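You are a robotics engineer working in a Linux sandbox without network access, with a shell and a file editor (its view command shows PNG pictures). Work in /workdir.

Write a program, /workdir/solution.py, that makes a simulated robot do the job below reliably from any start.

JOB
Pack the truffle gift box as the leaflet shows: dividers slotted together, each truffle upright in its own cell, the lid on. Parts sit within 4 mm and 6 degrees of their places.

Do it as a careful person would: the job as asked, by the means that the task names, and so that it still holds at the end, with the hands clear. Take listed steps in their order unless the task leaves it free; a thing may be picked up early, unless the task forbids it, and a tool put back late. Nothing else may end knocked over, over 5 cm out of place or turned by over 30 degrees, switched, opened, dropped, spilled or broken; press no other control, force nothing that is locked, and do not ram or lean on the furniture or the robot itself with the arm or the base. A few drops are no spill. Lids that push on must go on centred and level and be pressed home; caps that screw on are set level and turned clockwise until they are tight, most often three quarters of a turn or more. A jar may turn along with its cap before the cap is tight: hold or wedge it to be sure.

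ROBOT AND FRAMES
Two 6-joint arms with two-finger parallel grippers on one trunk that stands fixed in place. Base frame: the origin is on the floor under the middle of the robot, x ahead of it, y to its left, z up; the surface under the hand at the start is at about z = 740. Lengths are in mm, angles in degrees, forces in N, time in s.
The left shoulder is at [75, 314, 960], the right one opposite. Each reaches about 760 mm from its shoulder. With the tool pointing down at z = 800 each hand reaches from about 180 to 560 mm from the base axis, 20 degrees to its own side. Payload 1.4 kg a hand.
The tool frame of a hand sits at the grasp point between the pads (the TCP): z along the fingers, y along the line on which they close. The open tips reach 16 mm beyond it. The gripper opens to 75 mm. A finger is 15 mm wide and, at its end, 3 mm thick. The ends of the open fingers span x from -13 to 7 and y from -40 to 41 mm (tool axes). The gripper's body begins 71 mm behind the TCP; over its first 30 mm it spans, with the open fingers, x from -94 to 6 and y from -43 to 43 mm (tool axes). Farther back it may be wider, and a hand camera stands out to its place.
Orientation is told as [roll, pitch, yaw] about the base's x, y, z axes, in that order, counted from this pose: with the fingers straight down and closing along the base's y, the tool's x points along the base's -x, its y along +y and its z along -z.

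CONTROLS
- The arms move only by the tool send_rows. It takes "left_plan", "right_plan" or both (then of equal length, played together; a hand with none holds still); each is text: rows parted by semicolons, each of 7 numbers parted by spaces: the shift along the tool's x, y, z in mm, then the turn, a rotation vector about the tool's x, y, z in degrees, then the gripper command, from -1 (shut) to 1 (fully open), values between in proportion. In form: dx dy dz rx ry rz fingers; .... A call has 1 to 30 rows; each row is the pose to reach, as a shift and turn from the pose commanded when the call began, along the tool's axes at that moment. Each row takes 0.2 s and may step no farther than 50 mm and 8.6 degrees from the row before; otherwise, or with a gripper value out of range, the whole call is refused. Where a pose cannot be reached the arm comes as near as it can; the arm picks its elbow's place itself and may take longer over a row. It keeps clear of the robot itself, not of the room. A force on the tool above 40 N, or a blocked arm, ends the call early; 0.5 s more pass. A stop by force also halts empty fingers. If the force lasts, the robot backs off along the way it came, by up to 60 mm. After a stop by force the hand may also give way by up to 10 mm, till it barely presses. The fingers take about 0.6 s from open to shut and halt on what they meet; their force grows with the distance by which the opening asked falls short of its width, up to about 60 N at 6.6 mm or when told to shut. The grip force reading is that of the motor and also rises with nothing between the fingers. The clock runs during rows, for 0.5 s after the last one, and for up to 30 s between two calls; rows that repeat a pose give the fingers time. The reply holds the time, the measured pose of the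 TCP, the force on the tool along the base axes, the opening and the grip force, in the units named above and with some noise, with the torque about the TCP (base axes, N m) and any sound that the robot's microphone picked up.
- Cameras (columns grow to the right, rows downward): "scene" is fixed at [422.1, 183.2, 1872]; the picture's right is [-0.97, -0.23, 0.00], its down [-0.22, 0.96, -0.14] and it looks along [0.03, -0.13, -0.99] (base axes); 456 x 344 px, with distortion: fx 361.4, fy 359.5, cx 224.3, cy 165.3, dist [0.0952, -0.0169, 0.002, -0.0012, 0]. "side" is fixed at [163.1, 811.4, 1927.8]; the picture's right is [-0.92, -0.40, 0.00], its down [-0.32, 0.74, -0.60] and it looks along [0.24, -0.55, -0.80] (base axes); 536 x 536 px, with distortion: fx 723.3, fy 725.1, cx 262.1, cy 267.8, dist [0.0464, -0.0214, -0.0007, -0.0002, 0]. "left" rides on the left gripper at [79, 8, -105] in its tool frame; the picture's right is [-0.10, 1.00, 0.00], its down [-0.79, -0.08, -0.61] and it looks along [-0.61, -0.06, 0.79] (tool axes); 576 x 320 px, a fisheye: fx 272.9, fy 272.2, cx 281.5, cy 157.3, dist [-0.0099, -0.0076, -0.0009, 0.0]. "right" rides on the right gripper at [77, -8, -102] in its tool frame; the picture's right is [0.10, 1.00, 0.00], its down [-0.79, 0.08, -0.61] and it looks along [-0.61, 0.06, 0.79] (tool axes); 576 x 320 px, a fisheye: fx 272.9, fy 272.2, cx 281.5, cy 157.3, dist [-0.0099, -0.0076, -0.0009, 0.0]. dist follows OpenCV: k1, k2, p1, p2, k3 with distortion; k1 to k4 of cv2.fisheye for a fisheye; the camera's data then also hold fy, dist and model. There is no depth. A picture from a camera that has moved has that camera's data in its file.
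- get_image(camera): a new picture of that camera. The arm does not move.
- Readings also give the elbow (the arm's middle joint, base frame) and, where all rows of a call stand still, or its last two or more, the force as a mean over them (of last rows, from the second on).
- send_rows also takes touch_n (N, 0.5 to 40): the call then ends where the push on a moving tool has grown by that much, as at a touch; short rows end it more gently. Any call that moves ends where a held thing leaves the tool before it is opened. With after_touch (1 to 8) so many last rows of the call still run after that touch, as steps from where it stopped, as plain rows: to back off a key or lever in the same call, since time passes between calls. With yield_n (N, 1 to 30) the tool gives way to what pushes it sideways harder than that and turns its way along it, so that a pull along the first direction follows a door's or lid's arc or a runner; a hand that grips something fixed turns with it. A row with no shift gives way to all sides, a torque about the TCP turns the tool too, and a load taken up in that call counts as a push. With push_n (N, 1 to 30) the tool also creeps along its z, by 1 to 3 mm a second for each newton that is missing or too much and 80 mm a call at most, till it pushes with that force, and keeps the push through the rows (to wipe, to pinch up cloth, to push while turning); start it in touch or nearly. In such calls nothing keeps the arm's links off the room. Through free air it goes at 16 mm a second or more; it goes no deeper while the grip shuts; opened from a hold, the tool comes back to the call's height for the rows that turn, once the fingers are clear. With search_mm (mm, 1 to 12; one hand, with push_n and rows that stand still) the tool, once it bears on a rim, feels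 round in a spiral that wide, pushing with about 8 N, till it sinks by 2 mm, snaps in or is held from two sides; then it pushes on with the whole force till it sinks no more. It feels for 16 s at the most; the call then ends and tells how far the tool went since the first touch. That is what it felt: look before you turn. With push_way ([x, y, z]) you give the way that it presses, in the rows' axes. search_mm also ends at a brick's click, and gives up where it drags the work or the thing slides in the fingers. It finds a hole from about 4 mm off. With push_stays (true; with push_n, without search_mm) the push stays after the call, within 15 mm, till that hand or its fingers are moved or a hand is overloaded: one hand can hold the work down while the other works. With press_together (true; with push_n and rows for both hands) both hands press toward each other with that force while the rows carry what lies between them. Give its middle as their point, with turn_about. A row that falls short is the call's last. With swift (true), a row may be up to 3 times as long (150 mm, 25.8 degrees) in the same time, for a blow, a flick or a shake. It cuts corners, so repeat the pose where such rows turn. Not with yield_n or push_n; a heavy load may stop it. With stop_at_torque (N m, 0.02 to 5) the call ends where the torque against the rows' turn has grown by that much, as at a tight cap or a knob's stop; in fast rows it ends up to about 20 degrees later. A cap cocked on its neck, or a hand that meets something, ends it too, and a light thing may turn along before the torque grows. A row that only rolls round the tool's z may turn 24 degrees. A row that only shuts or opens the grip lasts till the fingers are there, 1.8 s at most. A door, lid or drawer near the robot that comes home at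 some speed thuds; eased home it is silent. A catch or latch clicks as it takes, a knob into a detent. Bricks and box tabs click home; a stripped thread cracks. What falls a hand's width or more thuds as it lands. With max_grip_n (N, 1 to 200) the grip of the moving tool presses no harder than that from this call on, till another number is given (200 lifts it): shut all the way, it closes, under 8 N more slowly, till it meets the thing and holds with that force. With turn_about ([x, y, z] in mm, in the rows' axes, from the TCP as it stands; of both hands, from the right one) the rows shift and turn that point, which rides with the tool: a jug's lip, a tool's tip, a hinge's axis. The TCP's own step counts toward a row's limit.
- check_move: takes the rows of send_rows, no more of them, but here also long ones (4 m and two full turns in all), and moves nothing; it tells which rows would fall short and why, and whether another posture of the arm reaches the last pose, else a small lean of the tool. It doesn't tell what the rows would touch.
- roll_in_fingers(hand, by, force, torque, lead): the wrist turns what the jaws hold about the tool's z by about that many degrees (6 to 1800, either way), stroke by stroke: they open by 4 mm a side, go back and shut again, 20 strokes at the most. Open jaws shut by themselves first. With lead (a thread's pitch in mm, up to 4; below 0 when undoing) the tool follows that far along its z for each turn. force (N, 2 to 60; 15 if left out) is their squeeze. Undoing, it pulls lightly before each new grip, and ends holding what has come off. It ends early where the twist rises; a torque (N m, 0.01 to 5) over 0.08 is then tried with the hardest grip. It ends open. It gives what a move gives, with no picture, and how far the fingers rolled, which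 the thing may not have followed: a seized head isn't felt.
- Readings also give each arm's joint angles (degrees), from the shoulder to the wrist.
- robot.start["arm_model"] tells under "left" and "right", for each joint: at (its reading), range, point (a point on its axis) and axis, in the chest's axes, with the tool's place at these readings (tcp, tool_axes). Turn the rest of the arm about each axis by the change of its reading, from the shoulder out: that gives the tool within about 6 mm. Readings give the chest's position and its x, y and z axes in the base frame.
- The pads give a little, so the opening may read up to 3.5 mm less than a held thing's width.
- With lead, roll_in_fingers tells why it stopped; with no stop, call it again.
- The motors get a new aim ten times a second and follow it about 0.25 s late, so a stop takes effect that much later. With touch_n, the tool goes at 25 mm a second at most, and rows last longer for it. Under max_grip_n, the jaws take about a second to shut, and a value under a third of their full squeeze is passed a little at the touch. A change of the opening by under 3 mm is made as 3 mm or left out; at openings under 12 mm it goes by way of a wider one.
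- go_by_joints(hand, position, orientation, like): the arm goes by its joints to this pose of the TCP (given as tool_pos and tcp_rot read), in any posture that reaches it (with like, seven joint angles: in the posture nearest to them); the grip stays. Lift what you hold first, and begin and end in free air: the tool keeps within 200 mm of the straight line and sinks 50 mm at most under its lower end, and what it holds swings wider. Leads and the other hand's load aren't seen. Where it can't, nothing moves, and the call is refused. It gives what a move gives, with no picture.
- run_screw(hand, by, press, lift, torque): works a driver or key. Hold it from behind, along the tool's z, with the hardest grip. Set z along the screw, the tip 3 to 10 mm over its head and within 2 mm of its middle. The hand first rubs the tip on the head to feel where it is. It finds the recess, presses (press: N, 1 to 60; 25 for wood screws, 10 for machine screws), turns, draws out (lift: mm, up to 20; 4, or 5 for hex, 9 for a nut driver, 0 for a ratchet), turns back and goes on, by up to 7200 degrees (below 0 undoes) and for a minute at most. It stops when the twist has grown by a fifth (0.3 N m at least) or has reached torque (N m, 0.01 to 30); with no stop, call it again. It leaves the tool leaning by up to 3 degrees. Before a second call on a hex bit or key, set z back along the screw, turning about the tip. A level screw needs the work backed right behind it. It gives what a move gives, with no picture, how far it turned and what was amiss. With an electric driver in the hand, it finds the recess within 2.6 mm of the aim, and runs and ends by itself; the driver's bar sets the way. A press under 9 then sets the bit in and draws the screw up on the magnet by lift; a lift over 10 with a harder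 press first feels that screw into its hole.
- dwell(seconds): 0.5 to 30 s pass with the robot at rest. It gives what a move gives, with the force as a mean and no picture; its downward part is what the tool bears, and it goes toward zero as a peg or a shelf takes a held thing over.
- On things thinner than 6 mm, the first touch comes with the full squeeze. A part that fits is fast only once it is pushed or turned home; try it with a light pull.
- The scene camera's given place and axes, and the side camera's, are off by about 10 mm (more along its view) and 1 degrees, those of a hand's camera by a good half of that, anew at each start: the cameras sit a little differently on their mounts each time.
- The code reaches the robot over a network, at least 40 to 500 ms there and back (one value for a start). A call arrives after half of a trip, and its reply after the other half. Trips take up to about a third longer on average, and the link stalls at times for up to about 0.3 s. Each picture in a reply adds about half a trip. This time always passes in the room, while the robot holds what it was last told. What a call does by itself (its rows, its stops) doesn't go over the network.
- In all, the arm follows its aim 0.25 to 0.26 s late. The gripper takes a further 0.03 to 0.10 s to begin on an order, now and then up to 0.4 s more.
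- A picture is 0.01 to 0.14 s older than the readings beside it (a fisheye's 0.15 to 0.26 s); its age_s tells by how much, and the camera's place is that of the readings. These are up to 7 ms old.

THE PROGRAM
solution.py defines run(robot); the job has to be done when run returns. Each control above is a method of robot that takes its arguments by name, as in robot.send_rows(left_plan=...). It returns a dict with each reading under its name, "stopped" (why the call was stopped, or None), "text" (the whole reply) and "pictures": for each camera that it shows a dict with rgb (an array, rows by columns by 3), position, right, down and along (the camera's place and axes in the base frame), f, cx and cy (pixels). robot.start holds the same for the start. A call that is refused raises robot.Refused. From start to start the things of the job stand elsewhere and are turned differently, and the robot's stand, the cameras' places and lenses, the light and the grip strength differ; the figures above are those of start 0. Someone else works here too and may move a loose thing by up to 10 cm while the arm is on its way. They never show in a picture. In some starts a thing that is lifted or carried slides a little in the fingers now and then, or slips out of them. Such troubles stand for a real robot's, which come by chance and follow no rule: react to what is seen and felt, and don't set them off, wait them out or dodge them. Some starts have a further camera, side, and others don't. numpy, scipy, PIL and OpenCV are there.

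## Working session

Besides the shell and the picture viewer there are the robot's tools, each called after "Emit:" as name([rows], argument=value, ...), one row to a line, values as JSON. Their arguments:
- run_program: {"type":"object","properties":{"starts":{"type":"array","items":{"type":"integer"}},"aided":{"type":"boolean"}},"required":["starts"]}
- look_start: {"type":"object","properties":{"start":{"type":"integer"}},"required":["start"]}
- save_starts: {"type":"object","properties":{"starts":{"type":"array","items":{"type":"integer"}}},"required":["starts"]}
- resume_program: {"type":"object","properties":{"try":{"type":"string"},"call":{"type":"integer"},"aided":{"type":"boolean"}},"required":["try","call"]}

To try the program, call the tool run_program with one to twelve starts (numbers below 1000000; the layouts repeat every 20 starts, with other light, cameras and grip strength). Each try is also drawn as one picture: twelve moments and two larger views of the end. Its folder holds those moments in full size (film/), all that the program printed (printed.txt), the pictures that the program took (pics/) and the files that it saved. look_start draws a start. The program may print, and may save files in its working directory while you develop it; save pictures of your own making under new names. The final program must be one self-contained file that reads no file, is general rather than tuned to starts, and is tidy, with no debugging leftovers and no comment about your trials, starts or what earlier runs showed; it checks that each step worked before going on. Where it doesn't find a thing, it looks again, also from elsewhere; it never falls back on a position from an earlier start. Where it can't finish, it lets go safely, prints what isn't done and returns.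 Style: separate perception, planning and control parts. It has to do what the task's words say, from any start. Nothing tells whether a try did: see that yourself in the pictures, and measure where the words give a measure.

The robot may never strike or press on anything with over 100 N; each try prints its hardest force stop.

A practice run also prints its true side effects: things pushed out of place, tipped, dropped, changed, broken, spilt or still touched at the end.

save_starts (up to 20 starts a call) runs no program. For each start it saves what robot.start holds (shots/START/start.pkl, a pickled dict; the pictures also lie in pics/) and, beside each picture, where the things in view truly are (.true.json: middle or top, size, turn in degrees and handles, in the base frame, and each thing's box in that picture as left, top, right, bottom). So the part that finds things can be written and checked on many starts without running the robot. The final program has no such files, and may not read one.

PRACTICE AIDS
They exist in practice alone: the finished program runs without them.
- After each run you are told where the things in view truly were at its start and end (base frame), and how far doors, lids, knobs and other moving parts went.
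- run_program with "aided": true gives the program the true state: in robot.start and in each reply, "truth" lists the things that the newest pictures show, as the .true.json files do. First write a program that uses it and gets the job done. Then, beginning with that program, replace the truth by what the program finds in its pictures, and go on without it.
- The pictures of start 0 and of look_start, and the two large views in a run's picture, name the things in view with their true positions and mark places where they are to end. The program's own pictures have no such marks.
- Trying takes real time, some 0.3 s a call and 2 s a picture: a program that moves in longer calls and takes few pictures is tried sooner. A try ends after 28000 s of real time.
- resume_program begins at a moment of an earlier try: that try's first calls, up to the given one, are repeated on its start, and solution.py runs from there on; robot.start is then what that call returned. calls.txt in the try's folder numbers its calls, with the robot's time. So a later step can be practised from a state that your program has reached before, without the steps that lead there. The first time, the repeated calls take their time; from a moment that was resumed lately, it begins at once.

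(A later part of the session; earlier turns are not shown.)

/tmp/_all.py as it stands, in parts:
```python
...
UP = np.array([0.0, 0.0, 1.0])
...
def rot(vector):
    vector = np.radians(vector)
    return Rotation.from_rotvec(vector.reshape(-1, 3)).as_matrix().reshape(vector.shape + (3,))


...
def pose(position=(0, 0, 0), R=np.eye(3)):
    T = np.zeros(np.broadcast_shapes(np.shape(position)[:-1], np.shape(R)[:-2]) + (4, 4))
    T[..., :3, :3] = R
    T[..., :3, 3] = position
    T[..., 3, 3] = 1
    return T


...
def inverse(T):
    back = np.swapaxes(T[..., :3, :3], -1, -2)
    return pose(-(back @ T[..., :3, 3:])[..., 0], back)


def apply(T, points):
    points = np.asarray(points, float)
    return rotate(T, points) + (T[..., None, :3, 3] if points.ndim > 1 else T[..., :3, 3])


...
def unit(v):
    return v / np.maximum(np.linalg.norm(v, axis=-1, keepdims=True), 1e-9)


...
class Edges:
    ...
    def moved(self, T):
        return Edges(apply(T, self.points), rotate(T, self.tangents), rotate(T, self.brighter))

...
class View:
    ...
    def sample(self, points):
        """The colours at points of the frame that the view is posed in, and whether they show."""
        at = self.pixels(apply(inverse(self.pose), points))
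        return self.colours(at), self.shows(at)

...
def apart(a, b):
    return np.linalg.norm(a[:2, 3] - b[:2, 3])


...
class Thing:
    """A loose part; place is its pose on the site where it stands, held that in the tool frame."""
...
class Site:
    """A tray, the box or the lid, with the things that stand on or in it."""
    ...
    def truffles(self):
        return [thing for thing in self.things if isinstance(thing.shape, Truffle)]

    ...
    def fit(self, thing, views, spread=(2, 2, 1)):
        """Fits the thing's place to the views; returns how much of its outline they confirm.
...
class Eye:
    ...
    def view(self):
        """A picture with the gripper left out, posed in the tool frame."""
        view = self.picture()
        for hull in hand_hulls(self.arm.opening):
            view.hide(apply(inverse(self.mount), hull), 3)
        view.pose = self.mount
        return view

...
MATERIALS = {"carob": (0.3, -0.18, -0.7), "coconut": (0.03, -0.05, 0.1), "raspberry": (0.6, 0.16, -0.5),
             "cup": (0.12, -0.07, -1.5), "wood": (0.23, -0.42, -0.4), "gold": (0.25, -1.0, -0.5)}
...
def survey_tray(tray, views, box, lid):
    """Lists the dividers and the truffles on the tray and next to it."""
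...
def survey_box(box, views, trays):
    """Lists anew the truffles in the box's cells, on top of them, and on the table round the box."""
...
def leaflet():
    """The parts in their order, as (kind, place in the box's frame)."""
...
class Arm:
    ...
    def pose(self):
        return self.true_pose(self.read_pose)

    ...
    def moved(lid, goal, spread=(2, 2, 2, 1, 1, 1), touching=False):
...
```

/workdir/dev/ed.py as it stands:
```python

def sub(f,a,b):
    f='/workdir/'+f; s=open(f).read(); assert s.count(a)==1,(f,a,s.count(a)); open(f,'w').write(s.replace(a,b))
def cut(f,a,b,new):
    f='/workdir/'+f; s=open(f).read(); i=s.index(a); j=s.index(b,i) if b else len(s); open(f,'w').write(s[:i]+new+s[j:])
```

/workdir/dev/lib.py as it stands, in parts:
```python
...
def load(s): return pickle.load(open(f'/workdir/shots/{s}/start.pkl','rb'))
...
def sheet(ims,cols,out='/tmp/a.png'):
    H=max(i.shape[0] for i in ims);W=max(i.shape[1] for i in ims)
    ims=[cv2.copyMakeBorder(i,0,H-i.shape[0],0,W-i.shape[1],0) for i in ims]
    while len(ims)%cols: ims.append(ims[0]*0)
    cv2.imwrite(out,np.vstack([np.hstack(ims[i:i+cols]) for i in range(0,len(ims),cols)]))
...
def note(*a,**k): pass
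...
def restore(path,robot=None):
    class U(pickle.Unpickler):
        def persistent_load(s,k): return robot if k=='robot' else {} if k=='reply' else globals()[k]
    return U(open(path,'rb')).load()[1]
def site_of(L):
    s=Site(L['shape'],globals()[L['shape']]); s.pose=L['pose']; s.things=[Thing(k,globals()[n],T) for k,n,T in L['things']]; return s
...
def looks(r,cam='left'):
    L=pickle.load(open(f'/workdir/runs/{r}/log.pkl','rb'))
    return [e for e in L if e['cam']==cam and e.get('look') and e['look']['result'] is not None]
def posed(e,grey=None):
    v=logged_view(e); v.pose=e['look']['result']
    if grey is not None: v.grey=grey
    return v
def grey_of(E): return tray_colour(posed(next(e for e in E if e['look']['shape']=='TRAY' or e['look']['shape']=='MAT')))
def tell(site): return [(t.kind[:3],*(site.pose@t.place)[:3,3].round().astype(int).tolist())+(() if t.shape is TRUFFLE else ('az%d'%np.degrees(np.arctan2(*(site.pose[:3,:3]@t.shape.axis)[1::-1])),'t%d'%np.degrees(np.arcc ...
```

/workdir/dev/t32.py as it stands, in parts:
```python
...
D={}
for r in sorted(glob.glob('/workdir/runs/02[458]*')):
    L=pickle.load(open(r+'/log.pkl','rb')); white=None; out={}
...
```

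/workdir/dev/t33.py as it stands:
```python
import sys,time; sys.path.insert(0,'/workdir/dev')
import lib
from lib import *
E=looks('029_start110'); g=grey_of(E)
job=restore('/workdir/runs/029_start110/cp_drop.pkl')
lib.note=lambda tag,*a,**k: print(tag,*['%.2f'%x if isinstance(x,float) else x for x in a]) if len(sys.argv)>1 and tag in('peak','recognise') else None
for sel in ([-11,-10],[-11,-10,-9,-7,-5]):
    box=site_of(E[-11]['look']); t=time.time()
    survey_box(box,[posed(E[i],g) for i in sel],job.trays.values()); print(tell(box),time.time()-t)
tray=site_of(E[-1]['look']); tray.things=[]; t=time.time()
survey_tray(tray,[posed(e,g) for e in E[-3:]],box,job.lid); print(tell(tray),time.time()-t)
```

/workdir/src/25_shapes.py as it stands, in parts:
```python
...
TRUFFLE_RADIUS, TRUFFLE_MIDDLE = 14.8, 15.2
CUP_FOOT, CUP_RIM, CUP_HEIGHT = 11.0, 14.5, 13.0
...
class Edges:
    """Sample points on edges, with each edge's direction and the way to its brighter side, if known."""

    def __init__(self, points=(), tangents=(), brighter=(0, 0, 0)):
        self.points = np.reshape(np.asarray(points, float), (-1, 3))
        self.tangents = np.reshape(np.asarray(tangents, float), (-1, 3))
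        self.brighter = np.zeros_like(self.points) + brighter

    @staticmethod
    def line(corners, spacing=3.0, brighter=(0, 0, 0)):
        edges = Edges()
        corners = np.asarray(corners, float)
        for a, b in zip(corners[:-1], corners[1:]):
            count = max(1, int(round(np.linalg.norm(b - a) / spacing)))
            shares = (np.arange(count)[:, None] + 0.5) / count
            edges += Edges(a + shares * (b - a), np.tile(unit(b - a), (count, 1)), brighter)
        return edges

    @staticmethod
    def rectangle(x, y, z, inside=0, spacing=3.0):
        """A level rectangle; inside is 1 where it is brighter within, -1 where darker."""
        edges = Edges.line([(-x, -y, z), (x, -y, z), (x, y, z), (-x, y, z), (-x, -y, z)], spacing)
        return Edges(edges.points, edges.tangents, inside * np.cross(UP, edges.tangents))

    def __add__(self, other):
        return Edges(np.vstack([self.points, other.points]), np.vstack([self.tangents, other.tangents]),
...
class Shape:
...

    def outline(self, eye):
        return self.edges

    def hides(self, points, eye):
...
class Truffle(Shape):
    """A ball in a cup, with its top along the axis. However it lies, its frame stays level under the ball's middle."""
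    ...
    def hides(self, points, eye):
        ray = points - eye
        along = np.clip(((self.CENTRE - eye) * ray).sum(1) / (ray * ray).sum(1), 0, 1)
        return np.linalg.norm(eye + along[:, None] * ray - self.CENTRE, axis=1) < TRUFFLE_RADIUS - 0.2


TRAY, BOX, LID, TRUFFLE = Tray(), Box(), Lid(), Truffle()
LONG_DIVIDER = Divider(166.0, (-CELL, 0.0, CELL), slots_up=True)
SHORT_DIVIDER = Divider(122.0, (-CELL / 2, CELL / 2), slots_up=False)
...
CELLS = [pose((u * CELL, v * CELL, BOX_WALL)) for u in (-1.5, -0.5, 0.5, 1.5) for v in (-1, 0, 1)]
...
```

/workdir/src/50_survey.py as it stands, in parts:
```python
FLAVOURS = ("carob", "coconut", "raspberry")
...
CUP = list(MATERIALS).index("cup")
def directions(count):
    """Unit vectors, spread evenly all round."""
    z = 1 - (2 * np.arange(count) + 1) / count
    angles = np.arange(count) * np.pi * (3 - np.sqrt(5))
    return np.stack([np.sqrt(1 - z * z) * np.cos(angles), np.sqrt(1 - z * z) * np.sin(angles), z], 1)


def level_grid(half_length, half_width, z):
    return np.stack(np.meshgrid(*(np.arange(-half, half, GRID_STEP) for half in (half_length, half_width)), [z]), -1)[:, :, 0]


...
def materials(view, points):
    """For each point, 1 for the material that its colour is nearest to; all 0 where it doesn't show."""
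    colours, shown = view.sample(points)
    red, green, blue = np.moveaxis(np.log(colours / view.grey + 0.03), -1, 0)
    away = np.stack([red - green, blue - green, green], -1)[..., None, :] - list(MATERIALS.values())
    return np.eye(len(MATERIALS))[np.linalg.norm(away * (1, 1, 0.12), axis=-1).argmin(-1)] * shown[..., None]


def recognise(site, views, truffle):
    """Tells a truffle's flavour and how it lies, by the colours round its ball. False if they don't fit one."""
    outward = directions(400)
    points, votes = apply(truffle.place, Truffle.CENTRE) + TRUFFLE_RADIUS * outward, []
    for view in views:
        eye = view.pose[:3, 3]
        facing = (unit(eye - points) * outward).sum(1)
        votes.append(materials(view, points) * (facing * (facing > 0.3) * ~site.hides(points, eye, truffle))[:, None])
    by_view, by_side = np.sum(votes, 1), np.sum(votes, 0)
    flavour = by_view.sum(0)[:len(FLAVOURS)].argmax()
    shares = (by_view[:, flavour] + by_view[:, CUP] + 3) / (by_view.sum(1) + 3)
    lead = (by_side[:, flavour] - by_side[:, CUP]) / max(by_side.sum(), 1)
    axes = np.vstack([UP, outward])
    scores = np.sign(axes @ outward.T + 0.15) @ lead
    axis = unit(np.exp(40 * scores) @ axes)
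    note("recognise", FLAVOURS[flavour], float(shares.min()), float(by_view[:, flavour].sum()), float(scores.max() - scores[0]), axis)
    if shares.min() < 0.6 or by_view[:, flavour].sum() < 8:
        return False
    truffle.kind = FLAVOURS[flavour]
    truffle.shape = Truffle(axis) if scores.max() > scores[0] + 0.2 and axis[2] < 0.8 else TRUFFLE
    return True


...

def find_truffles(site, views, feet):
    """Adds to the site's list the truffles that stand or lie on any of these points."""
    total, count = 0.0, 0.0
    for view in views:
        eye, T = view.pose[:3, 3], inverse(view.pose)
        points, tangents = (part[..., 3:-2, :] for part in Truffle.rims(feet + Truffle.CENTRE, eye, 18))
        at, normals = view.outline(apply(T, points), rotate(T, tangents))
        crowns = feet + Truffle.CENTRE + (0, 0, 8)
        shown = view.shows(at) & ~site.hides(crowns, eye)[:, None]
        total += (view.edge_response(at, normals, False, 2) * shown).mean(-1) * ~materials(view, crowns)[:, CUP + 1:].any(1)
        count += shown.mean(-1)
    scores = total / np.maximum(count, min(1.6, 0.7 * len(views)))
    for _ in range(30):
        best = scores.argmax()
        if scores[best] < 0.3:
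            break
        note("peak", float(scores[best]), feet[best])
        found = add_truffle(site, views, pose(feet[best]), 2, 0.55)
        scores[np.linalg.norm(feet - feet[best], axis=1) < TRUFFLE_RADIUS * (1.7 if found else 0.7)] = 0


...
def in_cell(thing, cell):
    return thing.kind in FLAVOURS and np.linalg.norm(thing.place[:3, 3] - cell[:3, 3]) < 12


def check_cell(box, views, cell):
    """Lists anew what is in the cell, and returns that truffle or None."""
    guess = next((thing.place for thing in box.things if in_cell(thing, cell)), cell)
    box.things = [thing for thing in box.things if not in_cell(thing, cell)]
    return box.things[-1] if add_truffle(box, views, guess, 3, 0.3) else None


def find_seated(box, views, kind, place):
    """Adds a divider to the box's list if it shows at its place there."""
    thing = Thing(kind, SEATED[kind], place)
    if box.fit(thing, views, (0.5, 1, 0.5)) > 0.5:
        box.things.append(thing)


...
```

```bash
cd /workdir; python - <<'E'
import sys; sys.path.insert(0,'dev')
from ed import *
cut('src/50_survey.py','def recognise','def find_truffles','''def truffle_patch(site, view, truffle):
    """What a view shows round a truffle's middle: offsets across the line of sight, the way to the eye, the materials."""
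    centre, eye = apply(truffle.place, Truffle.CENTRE), view.pose[:3, 3]
    toward = unit(eye - centre)
    across = unit(np.cross(toward, (0.01, 0.02, 1)))
    steps = np.mgrid[-20:21:1.5, -20:21:1.5].reshape(2, -1).T
    offsets = steps[np.hypot(*steps.T) < 20] @ [across, np.cross(toward, across)]
    depths = np.sqrt(np.maximum(TRUFFLE_RADIUS ** 2 - (offsets ** 2).sum(1), 0))
    seen = materials(view, centre + offsets)
    shown = seen.any(1) & ~site.hides(centre + offsets + np.outer(depths, toward), eye, truffle)
    return offsets[shown], depths[shown], toward, seen[shown]


def recognise(site, views, truffle):
    """A truffle's flavour by its colour, and for each of AXES how well that stance explains the views.

    The flavour is None if the colours aren't those of a truffle.
    """
    patches = [truffle_patch(site, view, truffle) for view in views]
    votes = np.array([seen[depths > 5].sum(0) for _, depths, _, seen in patches])
    flavour = votes.sum(0)[:len(FLAVOURS)].argmax()
    shares = (votes[:, flavour] + votes[:, CUP] + 10) / (votes.sum(1) + 10)
    scores = 0.0
    for offsets, depths, toward, seen in patches:
        is_ball = (depths > 0) & (AXES @ (offsets + np.outer(depths, toward)).T > CUP_HEIGHT - TRUFFLE_MIDDLE)
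        is_cup = Truffle.covers(AXES, toward, offsets) & ~is_ball
        scores += is_ball @ (seen[:, flavour] - seen[:, CUP]) + is_cup @ (2 * seen[:, CUP] - 1)
    scores = scores / max(votes.sum(), 1)
    note("recognise", FLAVOURS[flavour], float(shares.min()), float(votes[:, flavour].sum()), float(scores[0]), float(scores.max()), AXES[scores.argmax()])
    return FLAVOURS[flavour] if shares.min() > 0.6 and votes[:, flavour].sum() > 30 else None, scores


def add_truffle(site, views, place, spread, least):
    """Adds a truffle to the site's list if one shows near this place, with at least that share of its outline."""
    truffle = Thing("truffle", TRUFFLE, place)
    support = site.fit(truffle, views, (spread, spread, 1))
    truffle.kind, scores = recognise(site, views, truffle)
    upright, toppled = scores[0], copy.copy(truffle)
    for _ in range(2 * (scores.max() > upright + 0.04)):
        toppled.shape = Truffle(unit(np.exp(60 * (scores - scores.max())) @ AXES))
        lying_support = site.fit(toppled, views, (3, 3, 1))
        toppled.kind, scores = recognise(site, views, toppled)
    if scores.max() > upright + 0.12 and toppled.shape.axis[2] < 0.75:
        truffle, support = toppled, lying_support
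    if truffle.kind and support > least:
        site.things.append(truffle)
    return truffle in site.things


''')
sub('src/50_survey.py','''def level_grid(''','''AXES = np.vstack([UP, directions(300)])


def level_grid(''')
sub('src/25_shapes.py','''    def outline(self, eye):
        return self._upright''','''    @staticmethod
    def covers(axes, toward, offsets):
        """For a truffle along each of the axes, which offsets from its middle it covers when seen from afar."""
        ways = unit(np.cross(toward, (0.01, 0.02, 1))) @ rot(np.outer(np.arange(0, 360, 15), toward))
        along = axes @ ways.T
        extents = np.maximum(CUP_FOOT * np.sqrt(1 - along ** 2) - TRUFFLE_MIDDLE * along, TRUFFLE_RADIUS)
        return np.all(offsets @ ways.T < extents[:, None], -1)

    def outline(self, eye):
        return self._upright''')
E
python dev/t33.py v | cut -c1-400 | grep -v -E "carob 0\.[0-2]" | tail -42
```

```text
recognise carob 0.35 695.00 0.69 0.74 [-0.08  0.28  0.96]
recognise carob 0.41 696.00 0.69 0.74 [-0.08  0.28  0.96]
recognise carob 0.41 696.00 0.69 0.74 [-0.08  0.28  0.96]
peak 0.59 [126.5 -22.5   0. ]
recognise raspberry 0.92 847.00 0.83 0.93 [-0.12  0.67  0.73]
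recognise raspberry 0.92 835.00 0.82 0.92 [-0.12  0.67  0.73]
recognise raspberry 0.92 833.00 0.82 0.92 [-0.12  0.67  0.73]
peak 0.40 [-23.5  17.5  27. ]
recognise coconut 0.25 351.00 0.08 0.30 [0.44 0.49 0.75]
recognise coconut 0.27 408.00 0.14 0.33 [0.44 0.49 0.75]
recognise coconut 0.27 404.00 0.14 0.33 [0.44 0.49 0.75]
peak 0.34 [-48.5  47.5  27. ]
recognise carob 0.35 480.00 0.27 0.51 [0.44 0.49 0.75]
recognise carob 0.31 463.00 0.29 0.49 [0.44 0.49 0.75]
recognise carob 0.31 463.00 0.30 0.49 [0.44 0.49 0.75]
peak 0.33 [-61.  50.  27.]
recognise carob 0.35 477.00 0.35 0.59 [0.61 0.43 0.66]
recognise carob 0.30 559.00 0.43 0.62 [0.61 0.43 0.66]
recognise carob 0.36 541.00 0.40 0.58 [0.61 0.43 0.66]
recognise carob 0.75 616.00 0.88 0.91 [0.31 0.11 0.94]
recognise coconut 0.05 76.00 -0.10 0.10 [0.44 0.49 0.75]
recognise coconut 0.05 67.00 -0.09 0.09 [0.44 0.49 0.75]
recognise coconut 0.67 509.00 0.48 0.56 [0.27 0.48 0.84]
recognise coconut 0.67 512.00 0.49 0.57 [0.27 0.48 0.84]
recognise coconut 0.67 511.00 0.49 0.56 [0.27 0.48 0.84]
recognise carob 0.79 924.00 0.90 0.90 [0. 0. 1.]
[('coc', 437, 51, 767, 'az144', 't44'), ('ras', 408, 12, 767, 'az136', 't42'), ('coc', 404, 125, 740), ('ras', 321, 142, 740, 'az10', 't63'), ('ras', 430, 138, 740), ('car', 360, -50, 745), ('coc', 404, -9, 745), ('car', 363, 77, 745)] 7.299450874328613
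peak 0.76 [-109.8   60.4    8. ]
recognise carob 0.97 759.00 0.95 0.95 [0. 0. 1.]
peak 0.67 [-137.3 -159.6    0. ]
recognise carob 0.95 522.00 0.73 1.07 [-0.12  0.67  0.73]
recognise carob 0.94 518.00 0.74 1.04 [-0.12  0.67  0.73]
recognise carob 0.93 516.00 0.74 1.04 [-0.12  0.67  0.73]
peak 0.64 [  0.2 -29.6   8. ]
recognise raspberry 0.96 767.00 0.96 1.02 [-0.1   0.1   0.99]
recognise raspberry 0.95 756.00 0.96 1.01 [-0.1   0.1   0.99]
recognise raspberry 0.95 757.00 0.97 1.01 [-0.1   0.1   0.99]
peak 0.61 [-64.8 -72.1   8. ]
recognise coconut 1.00 608.00 1.09 1.14 [-0.1   0.1   0.99]
recognise coconut 1.00 605.00 1.06 1.11 [-0.1   0.1   0.99]
recognise coconut 1.00 603.00 1.06 1.10 [-0.1   0.1   0.99]
[('car', 349, 412, 748), ('car', 313, 195, 740, 'az104', 't43'), ('ras', 457, 320, 748), ('coc', 388, 278, 748)] 1.2263920307159424
```

```bash
cd /workdir; cat >> dev/lib.py <<'E'
PAL=np.array([(40,70,140),(255,255,255),(180,80,255),(200,0,0),(60,160,60),(0,220,220)],np.uint8)
def patch_ims(site,view,t,S=100):
    c,eye=apply(t.place,Truffle.CENTRE),view.pose[:3,3]; tw=unit(eye-c); ac=unit(np.cross((0,0,1),tw)); up=np.cross(tw,ac)
    g=np.linspace(-24,24,S); P=c+g[None,:,None]*ac-g[:,None,None]*up
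    col,sh=view.sample(P); m=materials(view,P); lab=PAL[m.argmax(-1)]*m.any(-1)[...,None]
    im=np.clip(col[...,::-1]*1.5,0,255).astype(np.uint8).copy(); lab=lab.astype(np.uint8)
    e=t.shape.outline(apply(inverse(t.place),eye)).moved(t.place).points; e=eye+(e-eye)*(np.linalg.norm(eye-c)/((eye-e)@tw))[:,None]
    for p in e:
        x,y=int(round(((p-c)@ac+24)/48*(S-1))),int(round((24-(p-c)@up)/48*(S-1)))
        if 0<=x<S and 0<=y<S: im[y,x]=(0,255,0)
    return [im,lab]
E
cat >> dev/t33.py <<'E'
V=[posed(E[i],g) for i in sel]
ims=[]
for t in box.truffles[:2]+box.truffles[3:4]+box.truffles[6:7]+[Thing('c',TRUFFLE,pose((176.5,92.5,0)))]:
    for v in V: ims+=patch_ims(box,v,t,110)
sheet(ims,10)
E
python dev/t33.py | cut -c1-400
```

```text
[('coc', 436, 52, 767), ('ras', 408, 12, 767), ('ras', 429, 138, 740, 'az-145', 't51'), ('coc', 404, 125, 740), ('car', 360, -50, 745), ('coc', 404, -9, 745), ('car', 363, 77, 745)] 3.1776938438415527
[('coc', 437, 51, 767, 'az144', 't44'), ('ras', 408, 12, 767, 'az136', 't42'), ('coc', 404, 125, 740), ('ras', 321, 142, 740, 'az10', 't63'), ('ras', 430, 138, 740), ('car', 360, -50, 745), ('coc', 404, -9, 745), ('car', 363, 77, 745)] 7.45285439491272
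[('car', 349, 412, 748), ('car', 313, 195, 740, 'az104', 't43'), ('ras', 457, 320, 748), ('coc', 388, 278, 748)] 1.1698241233825684
```

View /tmp/a.png

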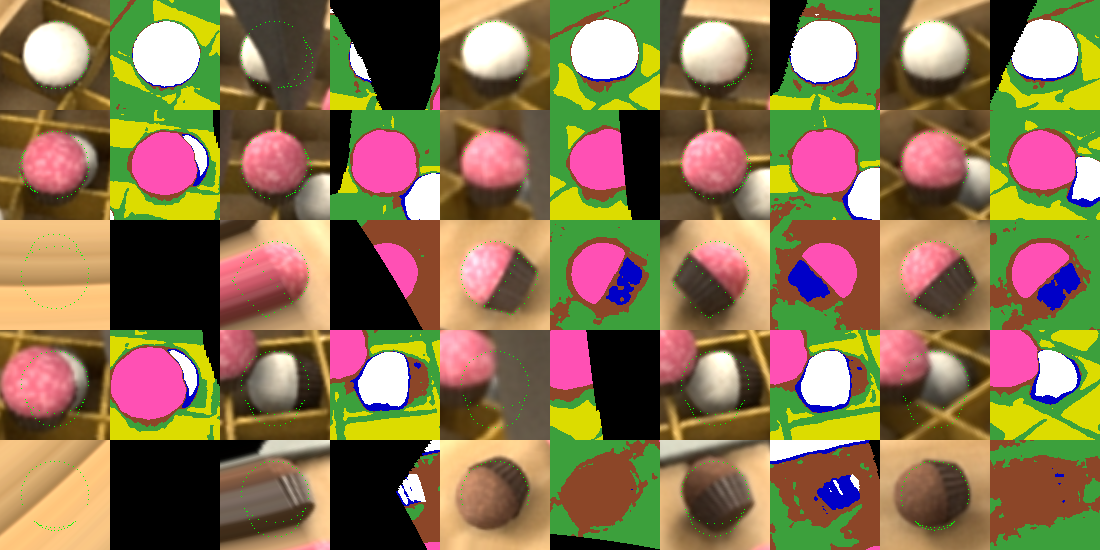

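```bash
cd /workdir; python - <<'E'
import sys; sys.path.insert(0,'dev')
from ed import *
cut('src/25_shapes.py','''    @staticmethod
    def covers(''','''    def outline(self, eye):
        return self._upright''','')
cut('src/50_survey.py','def truffle_patch','def find_truffles','''def flavour(site, views, truffle):
    """A truffle's kind by its colour; None if a view shows something else there."""
    points, votes = apply(truffle.place, Truffle.CENTRE) + TRUFFLE_RADIUS * ALL_ROUND, []
    for view in views:
        eye = view.pose[:3, 3]
        facing = (unit(eye - points) * ALL_ROUND).sum(1)
        votes.append((facing * (facing > 0.35) * ~site.hides(points, eye, truffle)) @ materials(view, points))
    votes = np.array(votes)
    best = votes.sum(0)[:len(FLAVOURS)].argmax()
    shares = (votes[:, :CUP + 1].sum(1) + 3) / (votes.sum(1) + 3)
    tally = votes.sum(0)
    best = next((k for k in (2, 1) if tally[k] > 0.3 * tally[:CUP + 1].sum()), 0)
    note("flavour", FLAVOURS[best], float(shares.min()), tally)
    return FLAVOURS[best] if shares.min() > 0.6 and tally[best] > 8 else None


def stance(site, views, truffle):
    """A truffle's shape as it stands or lies, by where its bright ball meets its dark cup."""
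    centre, axes = apply(truffle.place, Truffle.CENTRE), np.vstack([UP, ALL_ROUND])[:, None]
    across = unit(np.cross(axes, (0.01, 0.02, 1)))
    angles = np.linspace(0, 2 * np.pi, 24, endpoint=False)[:, None]
    outward = np.cos(angles) * across + np.sin(angles) * np.cross(axes, across)
    rim = centre + CUP_RIM * outward + (CUP_HEIGHT - TRUFFLE_MIDDLE) * axes
    scores, count = 0.0, 0.0
    for view in views:
        eye = view.pose[:3, 3]
        (ball, ball_shows), (cup, cup_shows) = (view.sample(rim + way * axes) for way in (2.5, -2.5))
        facing = (unit(eye - rim) * outward).sum(-1)
        shown = ball_shows & cup_shows & ~site.hides((rim - 2.5 * axes).reshape(-1, 3), eye, truffle).reshape(facing.shape)
        contrast = np.clip(np.log((ball[..., 0] + 5) / (cup[..., 0] + 5)), 0, 0.7)
        scores += ((contrast - 0.22) * facing * (facing > 0.25) * shown).sum(1)
    scores /= np.sqrt(len(views))
    axis = unit(np.exp(4 * (scores - scores.max())) @ axes[:, 0])
    note("stance", float(scores[0]), float(scores[axes[:, 0, 2] > 0.85].max()), float(scores[axes[:, 0, 2] < 0.6].max()), axis)
    return Truffle(axis) if axis[2] < 0.7 and scores.max() > max(scores[0], 0) + 0.5 else TRUFFLE


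def add_truffle(site, views, place, spread, least):
    """Adds a truffle to the site's list if one shows near this place, with at least that share of its outline."""
    truffle = Thing("truffle", TRUFFLE, place)
    support = site.fit(truffle, views, (spread, spread, 1))
    truffle.kind = flavour(site, views, truffle)
    if not truffle.kind:
        return False
    truffle.shape = stance(site, views, truffle)
    if truffle.shape is not TRUFFLE:
        support = site.fit(truffle, views, (3, 3, 1))
        truffle.shape = stance(site, views, truffle)
    if support > least:
        site.things.append(truffle)
    return support > least


''')
sub('src/50_survey.py','AXES = np.vstack([UP, directions(300)])','ALL_ROUND = directions(400)')
sub('src/50_survey.py','    best = votes.sum(0)[:len(FLAVOURS)].argmax()\n','')
s=open('dev/t33.py').read().replace("('peak','recognise')","('stance','flavour')"); open('dev/t33.py','w').write(s)
E
python dev/t33.py v | cut -c1-400 | grep -v -E "flavour [a-z]* 0\.[0-2]" | tail -52
```

```text
stance 2.74 3.27 0.94 [-0.12 -0.1   0.99]
flavour raspberry 1.00 [ 3.93 22.77 53.01  0.58  0.    0.  ]
stance -0.48 -0.15 0.83 [ 0.38  0.4  -0.84]
stance -0.40 -0.16 0.79 [ 0.55  0.28 -0.79]
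flavour carob 0.32 [49.58  0.    0.    0.   50.03 22.49]
flavour carob 0.31 [57.08  0.    0.    0.   48.51  8.97]
flavour coconut 0.99 [ 5.68 59.73  0.    2.7   0.4   0.  ]
stance 0.42 0.52 0.93 [ 0.51 -0.31  0.8 ]
flavour carob 0.47 [35.34  0.    0.    0.   24.7  18.87]
flavour carob 0.32 [72.28  3.91  0.    0.   58.51 19.25]
flavour carob 0.74 [81.13  0.    0.    0.   10.88  3.47]
stance 0.07 0.73 1.50 [-0.25 -0.65  0.72]
flavour coconut 0.94 [ 9.36 61.28  0.   15.62  5.07  0.  ]
stance 0.15 1.72 1.94 [ 0.45 -0.34  0.82]
flavour raspberry 0.42 [1.68 0.   2.16 0.   9.61 0.  ]
flavour carob 0.81 [130.64   0.     0.     0.36  16.61   0.  ]
stance -0.17 0.63 2.14 [-0.43 -0.61  0.67]
stance -0.17 0.81 2.19 [-0.69 -0.33  0.64]
[('coc', 436, 52, 767), ('ras', 408, 12, 767), ('ras', 430, 138, 740, 'az114', 't142'), ('coc', 404, 125, 740), ('car', 360, -50, 745), ('coc', 404, -9, 745), ('car', 364, 78, 745, 'az-66', 't50')] 1.5872220993041992
flavour coconut 0.95 [ 10.96 303.91   0.     9.75   4.51   0.  ]
stance 4.36 5.00 1.26 [-0.13 -0.05  0.99]
flavour raspberry 0.99 [ 18.5    0.   369.54   0.     0.77   0.  ]
stance 4.72 5.20 1.25 [-0.08 -0.08  0.99]
flavour coconut 0.96 [ 21.66 239.26   0.    13.39   4.35   0.  ]
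stance 2.35 2.78 1.36 [-0.02 -0.11  0.99]
flavour raspberry 1.00 [ 35.82   0.   171.28  60.76   0.     0.  ]
stance -0.53 -0.24 4.49 [ 0.21 -0.94  0.27]
stance -0.55 -0.23 4.49 [ 0.21 -0.94  0.28]
flavour carob 0.89 [205.9   13.79   0.    26.7    8.53   0.  ]
stance -0.71 -0.02 0.71 [ 0.95 -0.3   0.1 ]
stance -0.54 -0.05 1.39 [0.96 0.03 0.27]
flavour raspberry 1.00 [ 20.58   5.96 251.     1.01   0.     0.  ]
stance 1.28 1.59 1.10 [ 0.01 -0.14  0.99]
flavour carob 0.37 [141.14   0.     0.     0.    95.3   43.15]
flavour carob 0.74 [183.93   0.     0.     0.    29.55   3.32]
stance -0.01 0.55 1.52 [-0.27 -0.86  0.44]
stance 0.02 0.63 1.54 [-0.34 -0.6   0.72]
flavour coconut 0.82 [ 14.02 151.71   0.    37.23  22.49   0.  ]
stance -0.01 2.31 2.44 [ 0.47 -0.27  0.84]
flavour carob 0.81 [282.75   0.     0.     0.36  45.01   0.88]
stance -0.16 0.46 3.03 [ 0.18 -0.06 -0.98]
stance -0.17 0.40 2.91 [ 0.15 -0.01 -0.99]
[('coc', 437, 52, 767), ('ras', 408, 12, 767), ('coc', 404, 125, 740), ('ras', 321, 142, 740, 'az10', 't73'), ('car', 318, 195, 740, 'az89', 't74'), ('ras', 430, 138, 740), ('car', 360, -49, 745), ('coc', 404, -9, 745), ('car', 363, 77, 745, 'az83', 't171')] 4.0912487506866455
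flavour carob 1.00 [226.93   4.22   0.     9.01   0.     0.  ]
stance -0.07 0.78 0.23 [0.16 0.43 0.89]
flavour carob 0.95 [158.64   0.     0.     0.     6.04   0.  ]
stance -0.29 -0.21 0.21 [0.72 0.61 0.33]
flavour raspberry 1.00 [  5.47   0.   231.35   5.49   0.     0.  ]
stance 3.20 3.37 0.50 [ 0.07 -0.02  1.  ]
flavour coconut 1.00 [  0.   180.13   0.     2.52   0.     0.  ]
stance 1.76 2.29 0.54 [0.17 0.04 0.98]
[('car', 349, 412, 748), ('car', 314, 193, 740), ('ras', 457, 320, 748), ('coc', 388, 278, 748)] 0.4657096862792969
```

```bash
cd /workdir; cat > dev/t34.py <<'E'
import sys,time; sys.path.insert(0,'/workdir/dev')
import lib
from lib import *
E=looks('029_start110'); g=grey_of(E)
job=restore('/workdir/runs/029_start110/cp_drop.pkl')
ST=[TRUFFLE]+[Truffle(rot([0,0,y])@rot([0,75,0])@UP) for y in range(0,360,15)]
lib.stance=lambda *a: TRUFFLE
last={}
def nt(tag,*a,**k):
    if tag=='fit': last['fit']=sys._getframe(1).f_locals['fit']
lib.note=nt
def ev(site,V):
    for t in list(site.truffles):
        R=[]; t0=time.time(); site.things.remove(t)
        for s in ST:
            tr=Thing('x',s,t.place); sup=site.fit(tr,V); f=last['fit']; n=sum(x.sum() for x in f.shown)
            R.append((sup,f.weights.sum()*1.3**2/n,(f.weights.sum()*1.69-0.4*n)/len(V)))
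        site.things.append(t); R=np.array(R)
        az=lambda k:int(np.degrees(np.arctan2(*(site.pose[:3,:3]@ST[k].axis)[1::-1])))
        print(t.kind[:3],(site.pose@t.place)[:3,3].round(),' | '.join('%.2f %.2f az%d'%(R[0,j],R[1:,j].max(),az(1+R[1:,j].argmax())) for j in range(3)),'%.1fs'%(time.time()-t0))
for sel in ([-11,-10],[-11,-10,-9,-7,-5]):
    box=site_of(E[-11]['look']); V=[posed(E[i],g) for i in sel]
    survey_box(box,V,job.trays.values()); ev(box,V); print()
tray=site_of(E[-1]['look']); tray.things=[]; V=[posed(e,g) for e in E[-3:]]
survey_tray(tray,V,box,job.lid); ev(tray,V)
E
python dev/t34.py
```

```text
coc [436.  52. 767.] 0.87 0.68 az117 | 1.04 0.78 az102 | 21.49 11.72 az102 0.2s
ras [408.  12. 767.] 0.91 0.65 az-47 | 1.04 0.74 az-92 | 32.85 15.80 az-92 0.2s
ras [428. 138. 740.] 0.94 0.97 az27 | 1.24 1.16 az27 | 13.07 14.10 az27 0.2s
coc [404. 125. 740.] 1.00 0.97 az42 | 1.31 1.10 az42 | 15.02 13.30 az42 0.2s
car [360. -50. 745.] 0.76 0.80 az87 | 0.83 0.92 az147 | 9.64 13.83 az147 0.2s
coc [404.  -9. 745.] 0.61 0.76 az-167 | 0.66 0.93 az-167 | 7.25 15.38 az-167 0.2s
car [363.  77. 745.] 0.79 0.79 az-2 | 0.84 0.90 az117 | 14.37 20.20 az117 0.2s

coc [437.  52. 767.] 0.93 0.69 az-47 | 1.24 0.83 az-47 | 35.64 17.40 az-47 0.6s
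ras [408.  12. 767.] 0.92 0.71 az-47 | 1.09 0.79 az-47 | 33.32 17.65 az-47 0.6s
coc [404. 125. 740.] 0.94 0.78 az177 | 1.21 0.90 az27 | 27.45 15.79 az27 0.6s
ras [321. 142. 740.] 0.70 0.96 az12 | 0.76 1.09 az12 | 12.67 22.43 az12 0.6s
car [318. 191. 740.] 0.65 0.96 az102 | 0.61 1.18 az102 | 5.79 25.39 az102 0.5s
ras [430. 138. 740.] 0.92 0.82 az27 | 0.95 0.83 az27 | 15.65 12.75 az27 0.5s
car [360. -50. 745.] 0.79 0.79 az87 | 0.98 0.94 az57 | 11.46 11.63 az117 0.5s
coc [404.  -9. 745.] 0.58 0.80 az87 | 0.64 0.85 az87 | 5.22 11.03 az87 0.5s
car [363.  77. 745.] 0.82 0.80 az117 | 0.99 0.96 az117 | 16.37 18.01 az42 0.5s

car [349. 412. 748.] 0.92 0.78 az12 | 1.12 0.84 az12 | 31.07 20.51 az12 0.3s
car [314. 193. 740.] 0.79 0.88 az102 | 0.86 1.07 az102 | 15.91 22.05 az102 0.3s
ras [457. 320. 748.] 0.96 0.79 az-2 | 1.14 0.83 az-2 | 38.62 21.73 az-2 0.3s
coc [388. 278. 748.] 0.94 0.73 az12 | 1.13 0.80 az12 | 32.22 16.35 az12 0.3s
```

```bash
cd /workdir; python - <<'E'
import sys; sys.path.insert(0,'dev')
from ed import *
cut('src/50_survey.py','def flavour(','def find_truffles','''def flavour(site, views, truffle):
    """A truffle's kind by its colour; None if a view shows something else there. Cups often look like carob."""
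    points, votes = apply(truffle.place, Truffle.CENTRE) + TRUFFLE_RADIUS * ALL_ROUND, []
    for view in views:
        eye = view.pose[:3, 3]
        facing = (unit(eye - points) * ALL_ROUND).sum(1)
        votes.append((facing * (facing > 0.35) * ~site.hides(points, eye, truffle)) @ materials(view, points))
    shares = [(vote[:CUP + 1].sum() + 3) / (vote.sum() + 3) for vote in votes]
    tally = np.sum(votes, 0)[:len(FLAVOURS)]
    best = (tally * (0.4, 1, 1)).argmax()
    note("flavour", FLAVOURS[best], float(min(shares)), tally)
    return FLAVOURS[best] if min(shares) > 0.55 and tally[best] > 8 else None


def add_truffle(site, views, place, spread, least, stances=TOPPLED):
    """Adds a truffle to the site's list if one shows near this place, with at least that share of its outline.

    It is taken to stand, unless one of the other stances fits clearly better.
    """
    truffle = Thing("truffle", TRUFFLE, place)
    support = site.fit(truffle, views, (spread, spread, 1))
    truffle.kind = flavour(site, views, truffle)
    if not truffle.kind:
        return False
    trials = [Thing(truffle.kind, shape, truffle.place) for shape in stances if support < 0.92]
    supports = [support] + [site.fit(trial, views) - 0.05 for trial in trials]
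    note("stance", float(support), float(max(supports[1:], default=0) + 0.05))
    if max(supports) > least:
        site.things.append([truffle, *trials][np.argmax(supports)])
    return max(supports) > least


''')
cut('src/50_survey.py','def check_cell','def find_seated','''def check_cell(box, views, cell):
    """Lists anew what is in the cell. A truffle that was stood there is taken to be upright still."""
    known = next((thing for thing in box.things if in_cell(thing, cell)), None)
    box.things = [thing for thing in box.things if thing is not known]
    stood = known and known.shape is TRUFFLE
    add_truffle(box, views, known.place if known else cell, 3, 0.3, () if stood else TOPPLED)


''')
sub('src/25_shapes.py','LONG_DIVIDER = Div','TOPPLED = [Truffle(rot([0, 0, yaw]) @ rot([0, 75, 0]) @ UP) for yaw in range(0, 360, 15)]\nLONG_DIVIDER = Div')
E
python dev/t33.py | cut -c1-400
cat > dev/t35.py <<'E'
"""false alarms: tray surveys and inspections of earlier runs"""
import sys,time; sys.path.insert(0,'/workdir/dev')
import lib
from lib import *
N=[]; lib.note=lambda tag,*a,**k: N.append((tag,)+a) if tag in('flavour','stance') else None
for r in sorted(glob.glob('/workdir/runs/02[58]*')):
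    r=r.split('/')[-1]; E=looks(r); g=grey_of(E)
    T=[e for e in E if e['look']['shape']=='TRAY'][:3]; tray=site_of(T[-1]['look']); tray.things=[]
    far=Site('x',BOX); far.pose=pose((0,0,0)); N.clear()
    survey_tray(tray,[posed(e,g) for e in T],far,far)
    print(r[-3:],'tray',''.join(sorted(t.kind[1] + ('!' if t.shape is not TRUFFLE else '') for t in tray.truffles)),'margin %.2f'%max(b-a for t,a,b,*_ in N if t=='stance'),end=' ')
    P=[(a,b) for a,b in zip(E,E[1:]) if b['n']==a['n']+2 and a['look']['shape']==b['look']['shape']=='BOX' and min(x['read']['left_gripper_width'] for x in (a,b))>70 and len(a['look']['things'])>=5 and not a['look']['covers'] and not b['look']['covers'] and all(x['state']['left']['pose'][2,3]<848 for x in(a,b))]
    for a,b in P[:1]+P[-1:][:len(P)-1]:
        box=site_of(b['look']); had=len(box.truffles); V=[posed(a,g),posed(b,g)]; N.clear()
        survey_box(box,V,[tray]); sh=sorted(round(x[2],2) for x in N if x[0]=='flavour')
        print('| box',had,len(box.truffles),[x for x in tell(box) if x[3]!=745 or len(x)>4],[s for s in sh if 0.4<s<0.72],end=' ')
        box.things=[t for t in box.things if t not in box.truffles]
        for c in CELLS: check_cell(box,V,c)
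        print('fresh',len(box.truffles),''.join(t.kind[1] for t in box.truffles if t.shape is not TRUFFLE),end=' ')
    print()
E
python dev/t35.py
```

```text
[('coc', 436, 52, 767), ('ras', 408, 12, 767), ('ras', 429, 138, 740, 'az27', 't75'), ('coc', 404, 125, 740), ('car', 360, -50, 745), ('coc', 405, -10, 745, 'az-167', 't75'), ('car', 363, 77, 745)] 2.13378643989563
[('coc', 437, 52, 767), ('ras', 408, 12, 767), ('coc', 404, 125, 740), ('ras', 321, 142, 740, 'az12', 't75'), ('car', 318, 195, 740, 'az102', 't75'), ('ras', 430, 138, 740), ('car', 360, -50, 745), ('coc', 404, -12, 745, 'az87', 't75'), ('car', 363, 77, 745)] 5.150955438613892
[('car', 349, 412, 748), ('car', 313, 195, 740, 'az102', 't75'), ('ras', 457, 320, 748), ('coc', 388, 278, 748)] 0.7269687652587891
104 tray aaaaaaaaoooo margin 0.12 | box 7 7 [] [0.52, 0.52, 0.58, 0.62, 0.66] fresh 7 a | box 12 12 [] [0.41, 0.49, 0.5, 0.53, 0.56, 0.57, 0.61, 0.64, 0.64, 0.66] fresh 12 aa 
105 tray aaaaaaaaoooo margin -0.08 | box 12 13 [('ras', 438, 50, 767, 'az118', 't75'), ('coc', 388, -33, 767, 'az28', 't75')] [0.41, 0.41, 0.42, 0.45, 0.49, 0.5, 0.5, 0.5, 0.52, 0.52, 0.53, 0.55, 0.55, 0.57, 0.57, 0.58, 0.6] fresh 11 aa 
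106 tray aaaaaaaaoooo margin 0.13 | box 9 9 [] [0.41, 0.43, 0.43, 0.45, 0.45, 0.52, 0.71] fresh 9 aa | box 10 10 [('ras', 419, 46, 767, 'az72', 't75')] [0.44, 0.44, 0.49, 0.49, 0.69] fresh 9 aa 
107 tray aaaaaaaaoooo margin -0.08 | box 12 14 [('ras', 447, 58, 767, 'az-74', 't75'), ('coc', 394, -33, 767, 'az-119', 't75')] [0.46, 0.47, 0.48, 0.49, 0.52, 0.55, 0.58, 0.59, 0.61, 0.69, 0.71] fresh 12 aa 
109 tray aaaaaaaaoooo margin 0.09 
110 tray aaaaaaaaoooo margin 0.12 
111 tray aaaaaaaaoooo margin 0.10 | box 12 13 [('ras', 449, 47, 767, 'az92', 't75')] [0.43, 0.44, 0.47, 0.51, 0.55, 0.62, 0.63, 0.7, 0.71] fresh 12 aa 
112 tray aaaaaaaaoooo margin 0.21 
106 tray aaaaaaaaoooo margin 0.10 | box 12 13 [('ras', 453, 56, 767, 'az164', 't75')] [0.41, 0.44, 0.46, 0.47, 0.5, 0.51, 0.54, 0.63, 0.66, 0.71] fresh 12 aaa 
109 tray aaaaaaaaoooo margin 0.12 
110 tray aaaaaaaaoooo margin 0.12 | box 12 14 [('ras', 438, 52, 767, 'az162', 't75'), ('car', 439, 83, 767, 'az177', 't75')] [0.44, 0.45, 0.45, 0.46, 0.47, 0.53, 0.6, 0.61, 0.65, 0.67] fresh 12 a 
112 tray aaaaaaaaoooo margin 0.11 | box 1 3 [('car', 399, 142, 740), ('coc', 425, 235, 740, 'az-117', 't75')] [] fresh 1  | box 12 14 [('car', 397, 141, 740, 'az92', 't75'), ('coc', 398, -37, 767, 'az2', 't75'), ('ras', 405, -9, 767, 'az17', 't75')] [0.41, 0.46, 0.47, 0.61, 0.61, 0.63, 0.63, 0.65] fresh 11 aaa 
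```

```bash
cd /workdir; python - <<'E'
import sys; sys.path.insert(0,'dev')
from ed import *
sub('src/50_survey.py','''    note("flavour", FLAVOURS[best], float(min(shares)), tally)''','''    note("flavour", FLAVOURS[best], float(min(shares)), np.array(votes))''')
E
cat > dev/t36.py <<'E'
import sys,time; sys.path.insert(0,'/workdir/dev')
import lib
from lib import *
N=[]; lib.note=lambda tag,*a,**k: N.append(a) if tag in('flavour',) else None
R=[]
for r in sorted(glob.glob('/workdir/runs/02[458]*')):
    r=r.split('/')[-1]; E=looks(r); g=grey_of(E); prev=None
    B=[e for e in E if e['look']['shape']=='BOX' and len(e['look']['things'])>=5 and not e['look']['covers'] and not e['look']['held'] and e['state']['left']['pose'][2,3]>812]
    for e in B:
        box=site_of(e['look']); v=posed(e,g); wide=e['read']['left_gripper_width']>70
        last=box.things[-1]
        for kind,c in leaflet()[5:]:
            t=next((t for t in box.things if in_cell(t,c)),None)
            if not wide and t is not last: continue
            if r=='028_start112' and t and e['n']>313 and apart(c,leaflet()[6][1])<1: continue
            if not wide and t is last:
                # same view judged for an empty cell is not available; keep occupied only
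                pass
            tt=t or Thing('x',TRUFFLE,c); p=tt.place; s=box.fit(tt,[v],(3,3,1)); N.clear(); flavour(box,[v],tt); tt.place=p
            V=N[0][2][0]; R.append((r,e['n'],wide,t.kind if t else 'empty',N[0][0],s,V))
pickle.dump(R,open('/tmp/R.pkl','wb'))
for wide in (0,1):
  for k in FLAVOURS+('empty',):
    X=[x for x in R if x[3]==k and x[2]==wide and x[6].sum()>12]
    if not X: continue
    sh=np.array([x[6][:4].sum()/x[6].sum() for x in X]); own=np.array([x[6][FLAVOURS.index(k) if k in FLAVOURS else 0]/x[6].sum() for x in X])
    print(wide,k,len(X),'share',np.percentile(sh,[0,2,10,50,90,98,100]),'own',np.percentile(own,[0,2,10,50]),'sup',np.percentile([x[5] for x in X],[0,10,50,90]),'wrong',sum(x[4]!=k for x in X), 'few',sum(x[3]==k and x[2]==wide and x[6].sum()<=12 for x in R))
E
python dev/t36.py
```

```text
0 carob 56 share [0.77 0.81 0.86 0.91 0.96 0.99 0.99] own [0.76 0.81 0.86 0.9 ] sup [0.64 0.72 0.87 0.96] wrong 0 few 0
0 coconut 53 share [0.59 0.9  0.93 0.96 1.   1.   1.  ] own [0.53 0.84 0.86 0.92] sup [0.54 0.77 0.88 1.  ] wrong 0 few 0
0 raspberry 58 share [0.   0.92 0.94 0.97 1.   1.   1.  ] own [0.   0.89 0.91 0.94] sup [0.36 0.7  0.85 0.96] wrong 1 few 0
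1 carob 202 share [0.35 0.59 0.71 0.84 0.94 0.96 0.98] own [0.35 0.59 0.71 0.84] sup [0.5  0.71 0.83 0.93] wrong 0 few 13
1 coconut 197 share [0.85 0.86 0.88 0.93 1.   1.   1.  ] own [0.71 0.77 0.8  0.88] sup [0.63 0.76 0.88 0.96] wrong 0 few 0
1 raspberry 158 share [0.79 0.86 0.91 0.96 0.99 1.   1.  ] own [0.33 0.77 0.84 0.9 ] sup [0.47 0.64 0.84 0.93] wrong 0 few 1
1 empty 128 share [0.   0.   0.   0.11 0.63 0.75 0.82] own [0.   0.   0.   0.09] sup [0.27 0.43 0.61 0.74] wrong 128 few 8
```

```bash
cd /workdir; python - <<'E'
import pickle,numpy as np
R=pickle.load(open('/tmp/R.pkl','rb'))
for x in R:
    if x[6].sum()>12:
        s=x[6][:4].sum()/x[6].sum()
        if (x[3]=='empty' and s>0.42) or (x[3]!='empty' and s<0.62): print(x[0][-8:],x[1],x[3],'%.2f %.2f'%(s,x[5]),x[6].round().astype(int))
E
```

```text
4_start1 436 carob 0.54 0.60 [11  0  0  0 10  0]
4_start1 443 carob 0.53 0.60 [11  0  0  0 10  0]
4_start2 432 carob 0.59 0.60 [7 0 0 0 5 0]
4_start3 405 carob 0.35 0.50 [8 0 0 0 8 7]
start104 327 empty 0.67 0.58 [52  0  0  0 17  8]
start104 329 empty 0.82 0.73 [44  2  0  1 10  0]
start104 329 empty 0.65 0.43 [49  0  0  0 15 11]
start104 329 empty 0.75 0.50 [50  0  0  0  8  9]
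start104 353 empty 0.64 0.59 [49  0  0  0 20  7]
start104 355 empty 0.60 0.69 [43  0  0  2 22  7]
start104 355 empty 0.61 0.34 [49  0  0  0 14 17]
start104 355 empty 0.77 0.36 [52  0  0  0  9  7]
start104 472 carob 0.59 0.60 [7 0 0 0 5 0]
start105 255 empty 0.68 0.65 [52  0  0  0 14 10]
start105 255 empty 0.69 0.68 [41 11  0  1 12 12]
start105 255 empty 0.44 0.56 [34  0  0  0 23 21]
start105 264 empty 0.62 0.48 [48  0  0  0 13 16]
start105 264 empty 0.50 0.41 [32  7  0  0 13 26]
start105 264 empty 0.44 0.63 [33  0  0  0 26 17]
start105 264 empty 0.46 0.67 [34  0  0  0 15 26]
start105 273 empty 0.64 0.57 [48  0  0  0 14 13]
start105 273 empty 0.69 0.61 [45  5  0  4 13 11]
start105 273 empty 0.48 0.62 [38  0  0  0 19 21]
start105 273 empty 0.47 0.75 [36  0  0  0 16 25]
start106 296 empty 0.53 0.29 [41  0  0  0 19 17]
start106 296 empty 0.57 0.42 [23 23  0  0 10 24]
start106 296 empty 0.49 0.61 [35  0  0  0 19 17]
start106 449 raspberry 0.00 0.36 [ 0  0  0  0 51 23]
start106 451 empty 0.56 0.65 [41  0  0  0 27  6]
start106 465 empty 0.76 0.63 [13  0 25  0  6  7]
start106 503 empty 0.65 0.56 [52  0  0  0 19  9]
start106 505 empty 0.45 0.43 [36  0  0  0 12 32]
start106 516 empty 0.66 0.62 [ 4  0 39  0 22  0]
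start112 313 coconut 0.59 0.72 [ 1 40  0  4  4 27]
start110 484 carob 0.35 0.60 [ 7  0  0  0 10  3]
```

```bash
cd /workdir; cat > dev/t37.py <<'E'
import sys; sys.path.insert(0,'/workdir/dev')
from lib import *
ims=[]
for r,n in (('025_start104',329),('025_start105',273)):
    E=looks(r); g=grey_of(E); e=next(e for e in E if e['n']==n); v=posed(e,g)
    rgb=v.image/v.grey; l=np.log(rgb+.03); f=np.stack([l[...,0]-l[...,1],l[...,2]-l[...,1],l[...,1]],-1)
    lab=PAL[np.linalg.norm((f[...,None,:]-list(MATERIALS.values()))*(1,1,.12),axis=-1).argmin(-1)]
    ims+=[x[::-1,::-1][80:,90:490] for x in (v.rgb[...,::-1],lab)]; print(g,[t[0][:3] for t in e['look']['things']])
sheet([cv2.resize(i,None,fx=1.3,fy=1.3) for i in ims],2)
E
python dev/t37.py
```

```text
[144.01 138.52 131.87] ['lon', 'lon', 'sho', 'sho', 'sho', 'car', 'car', 'car', 'car', 'coc', 'coc', 'coc']
[125.94 121.1  118.98] ['lon', 'lon', 'sho', 'sho', 'sho', 'car', 'car', 'car', 'car']
```

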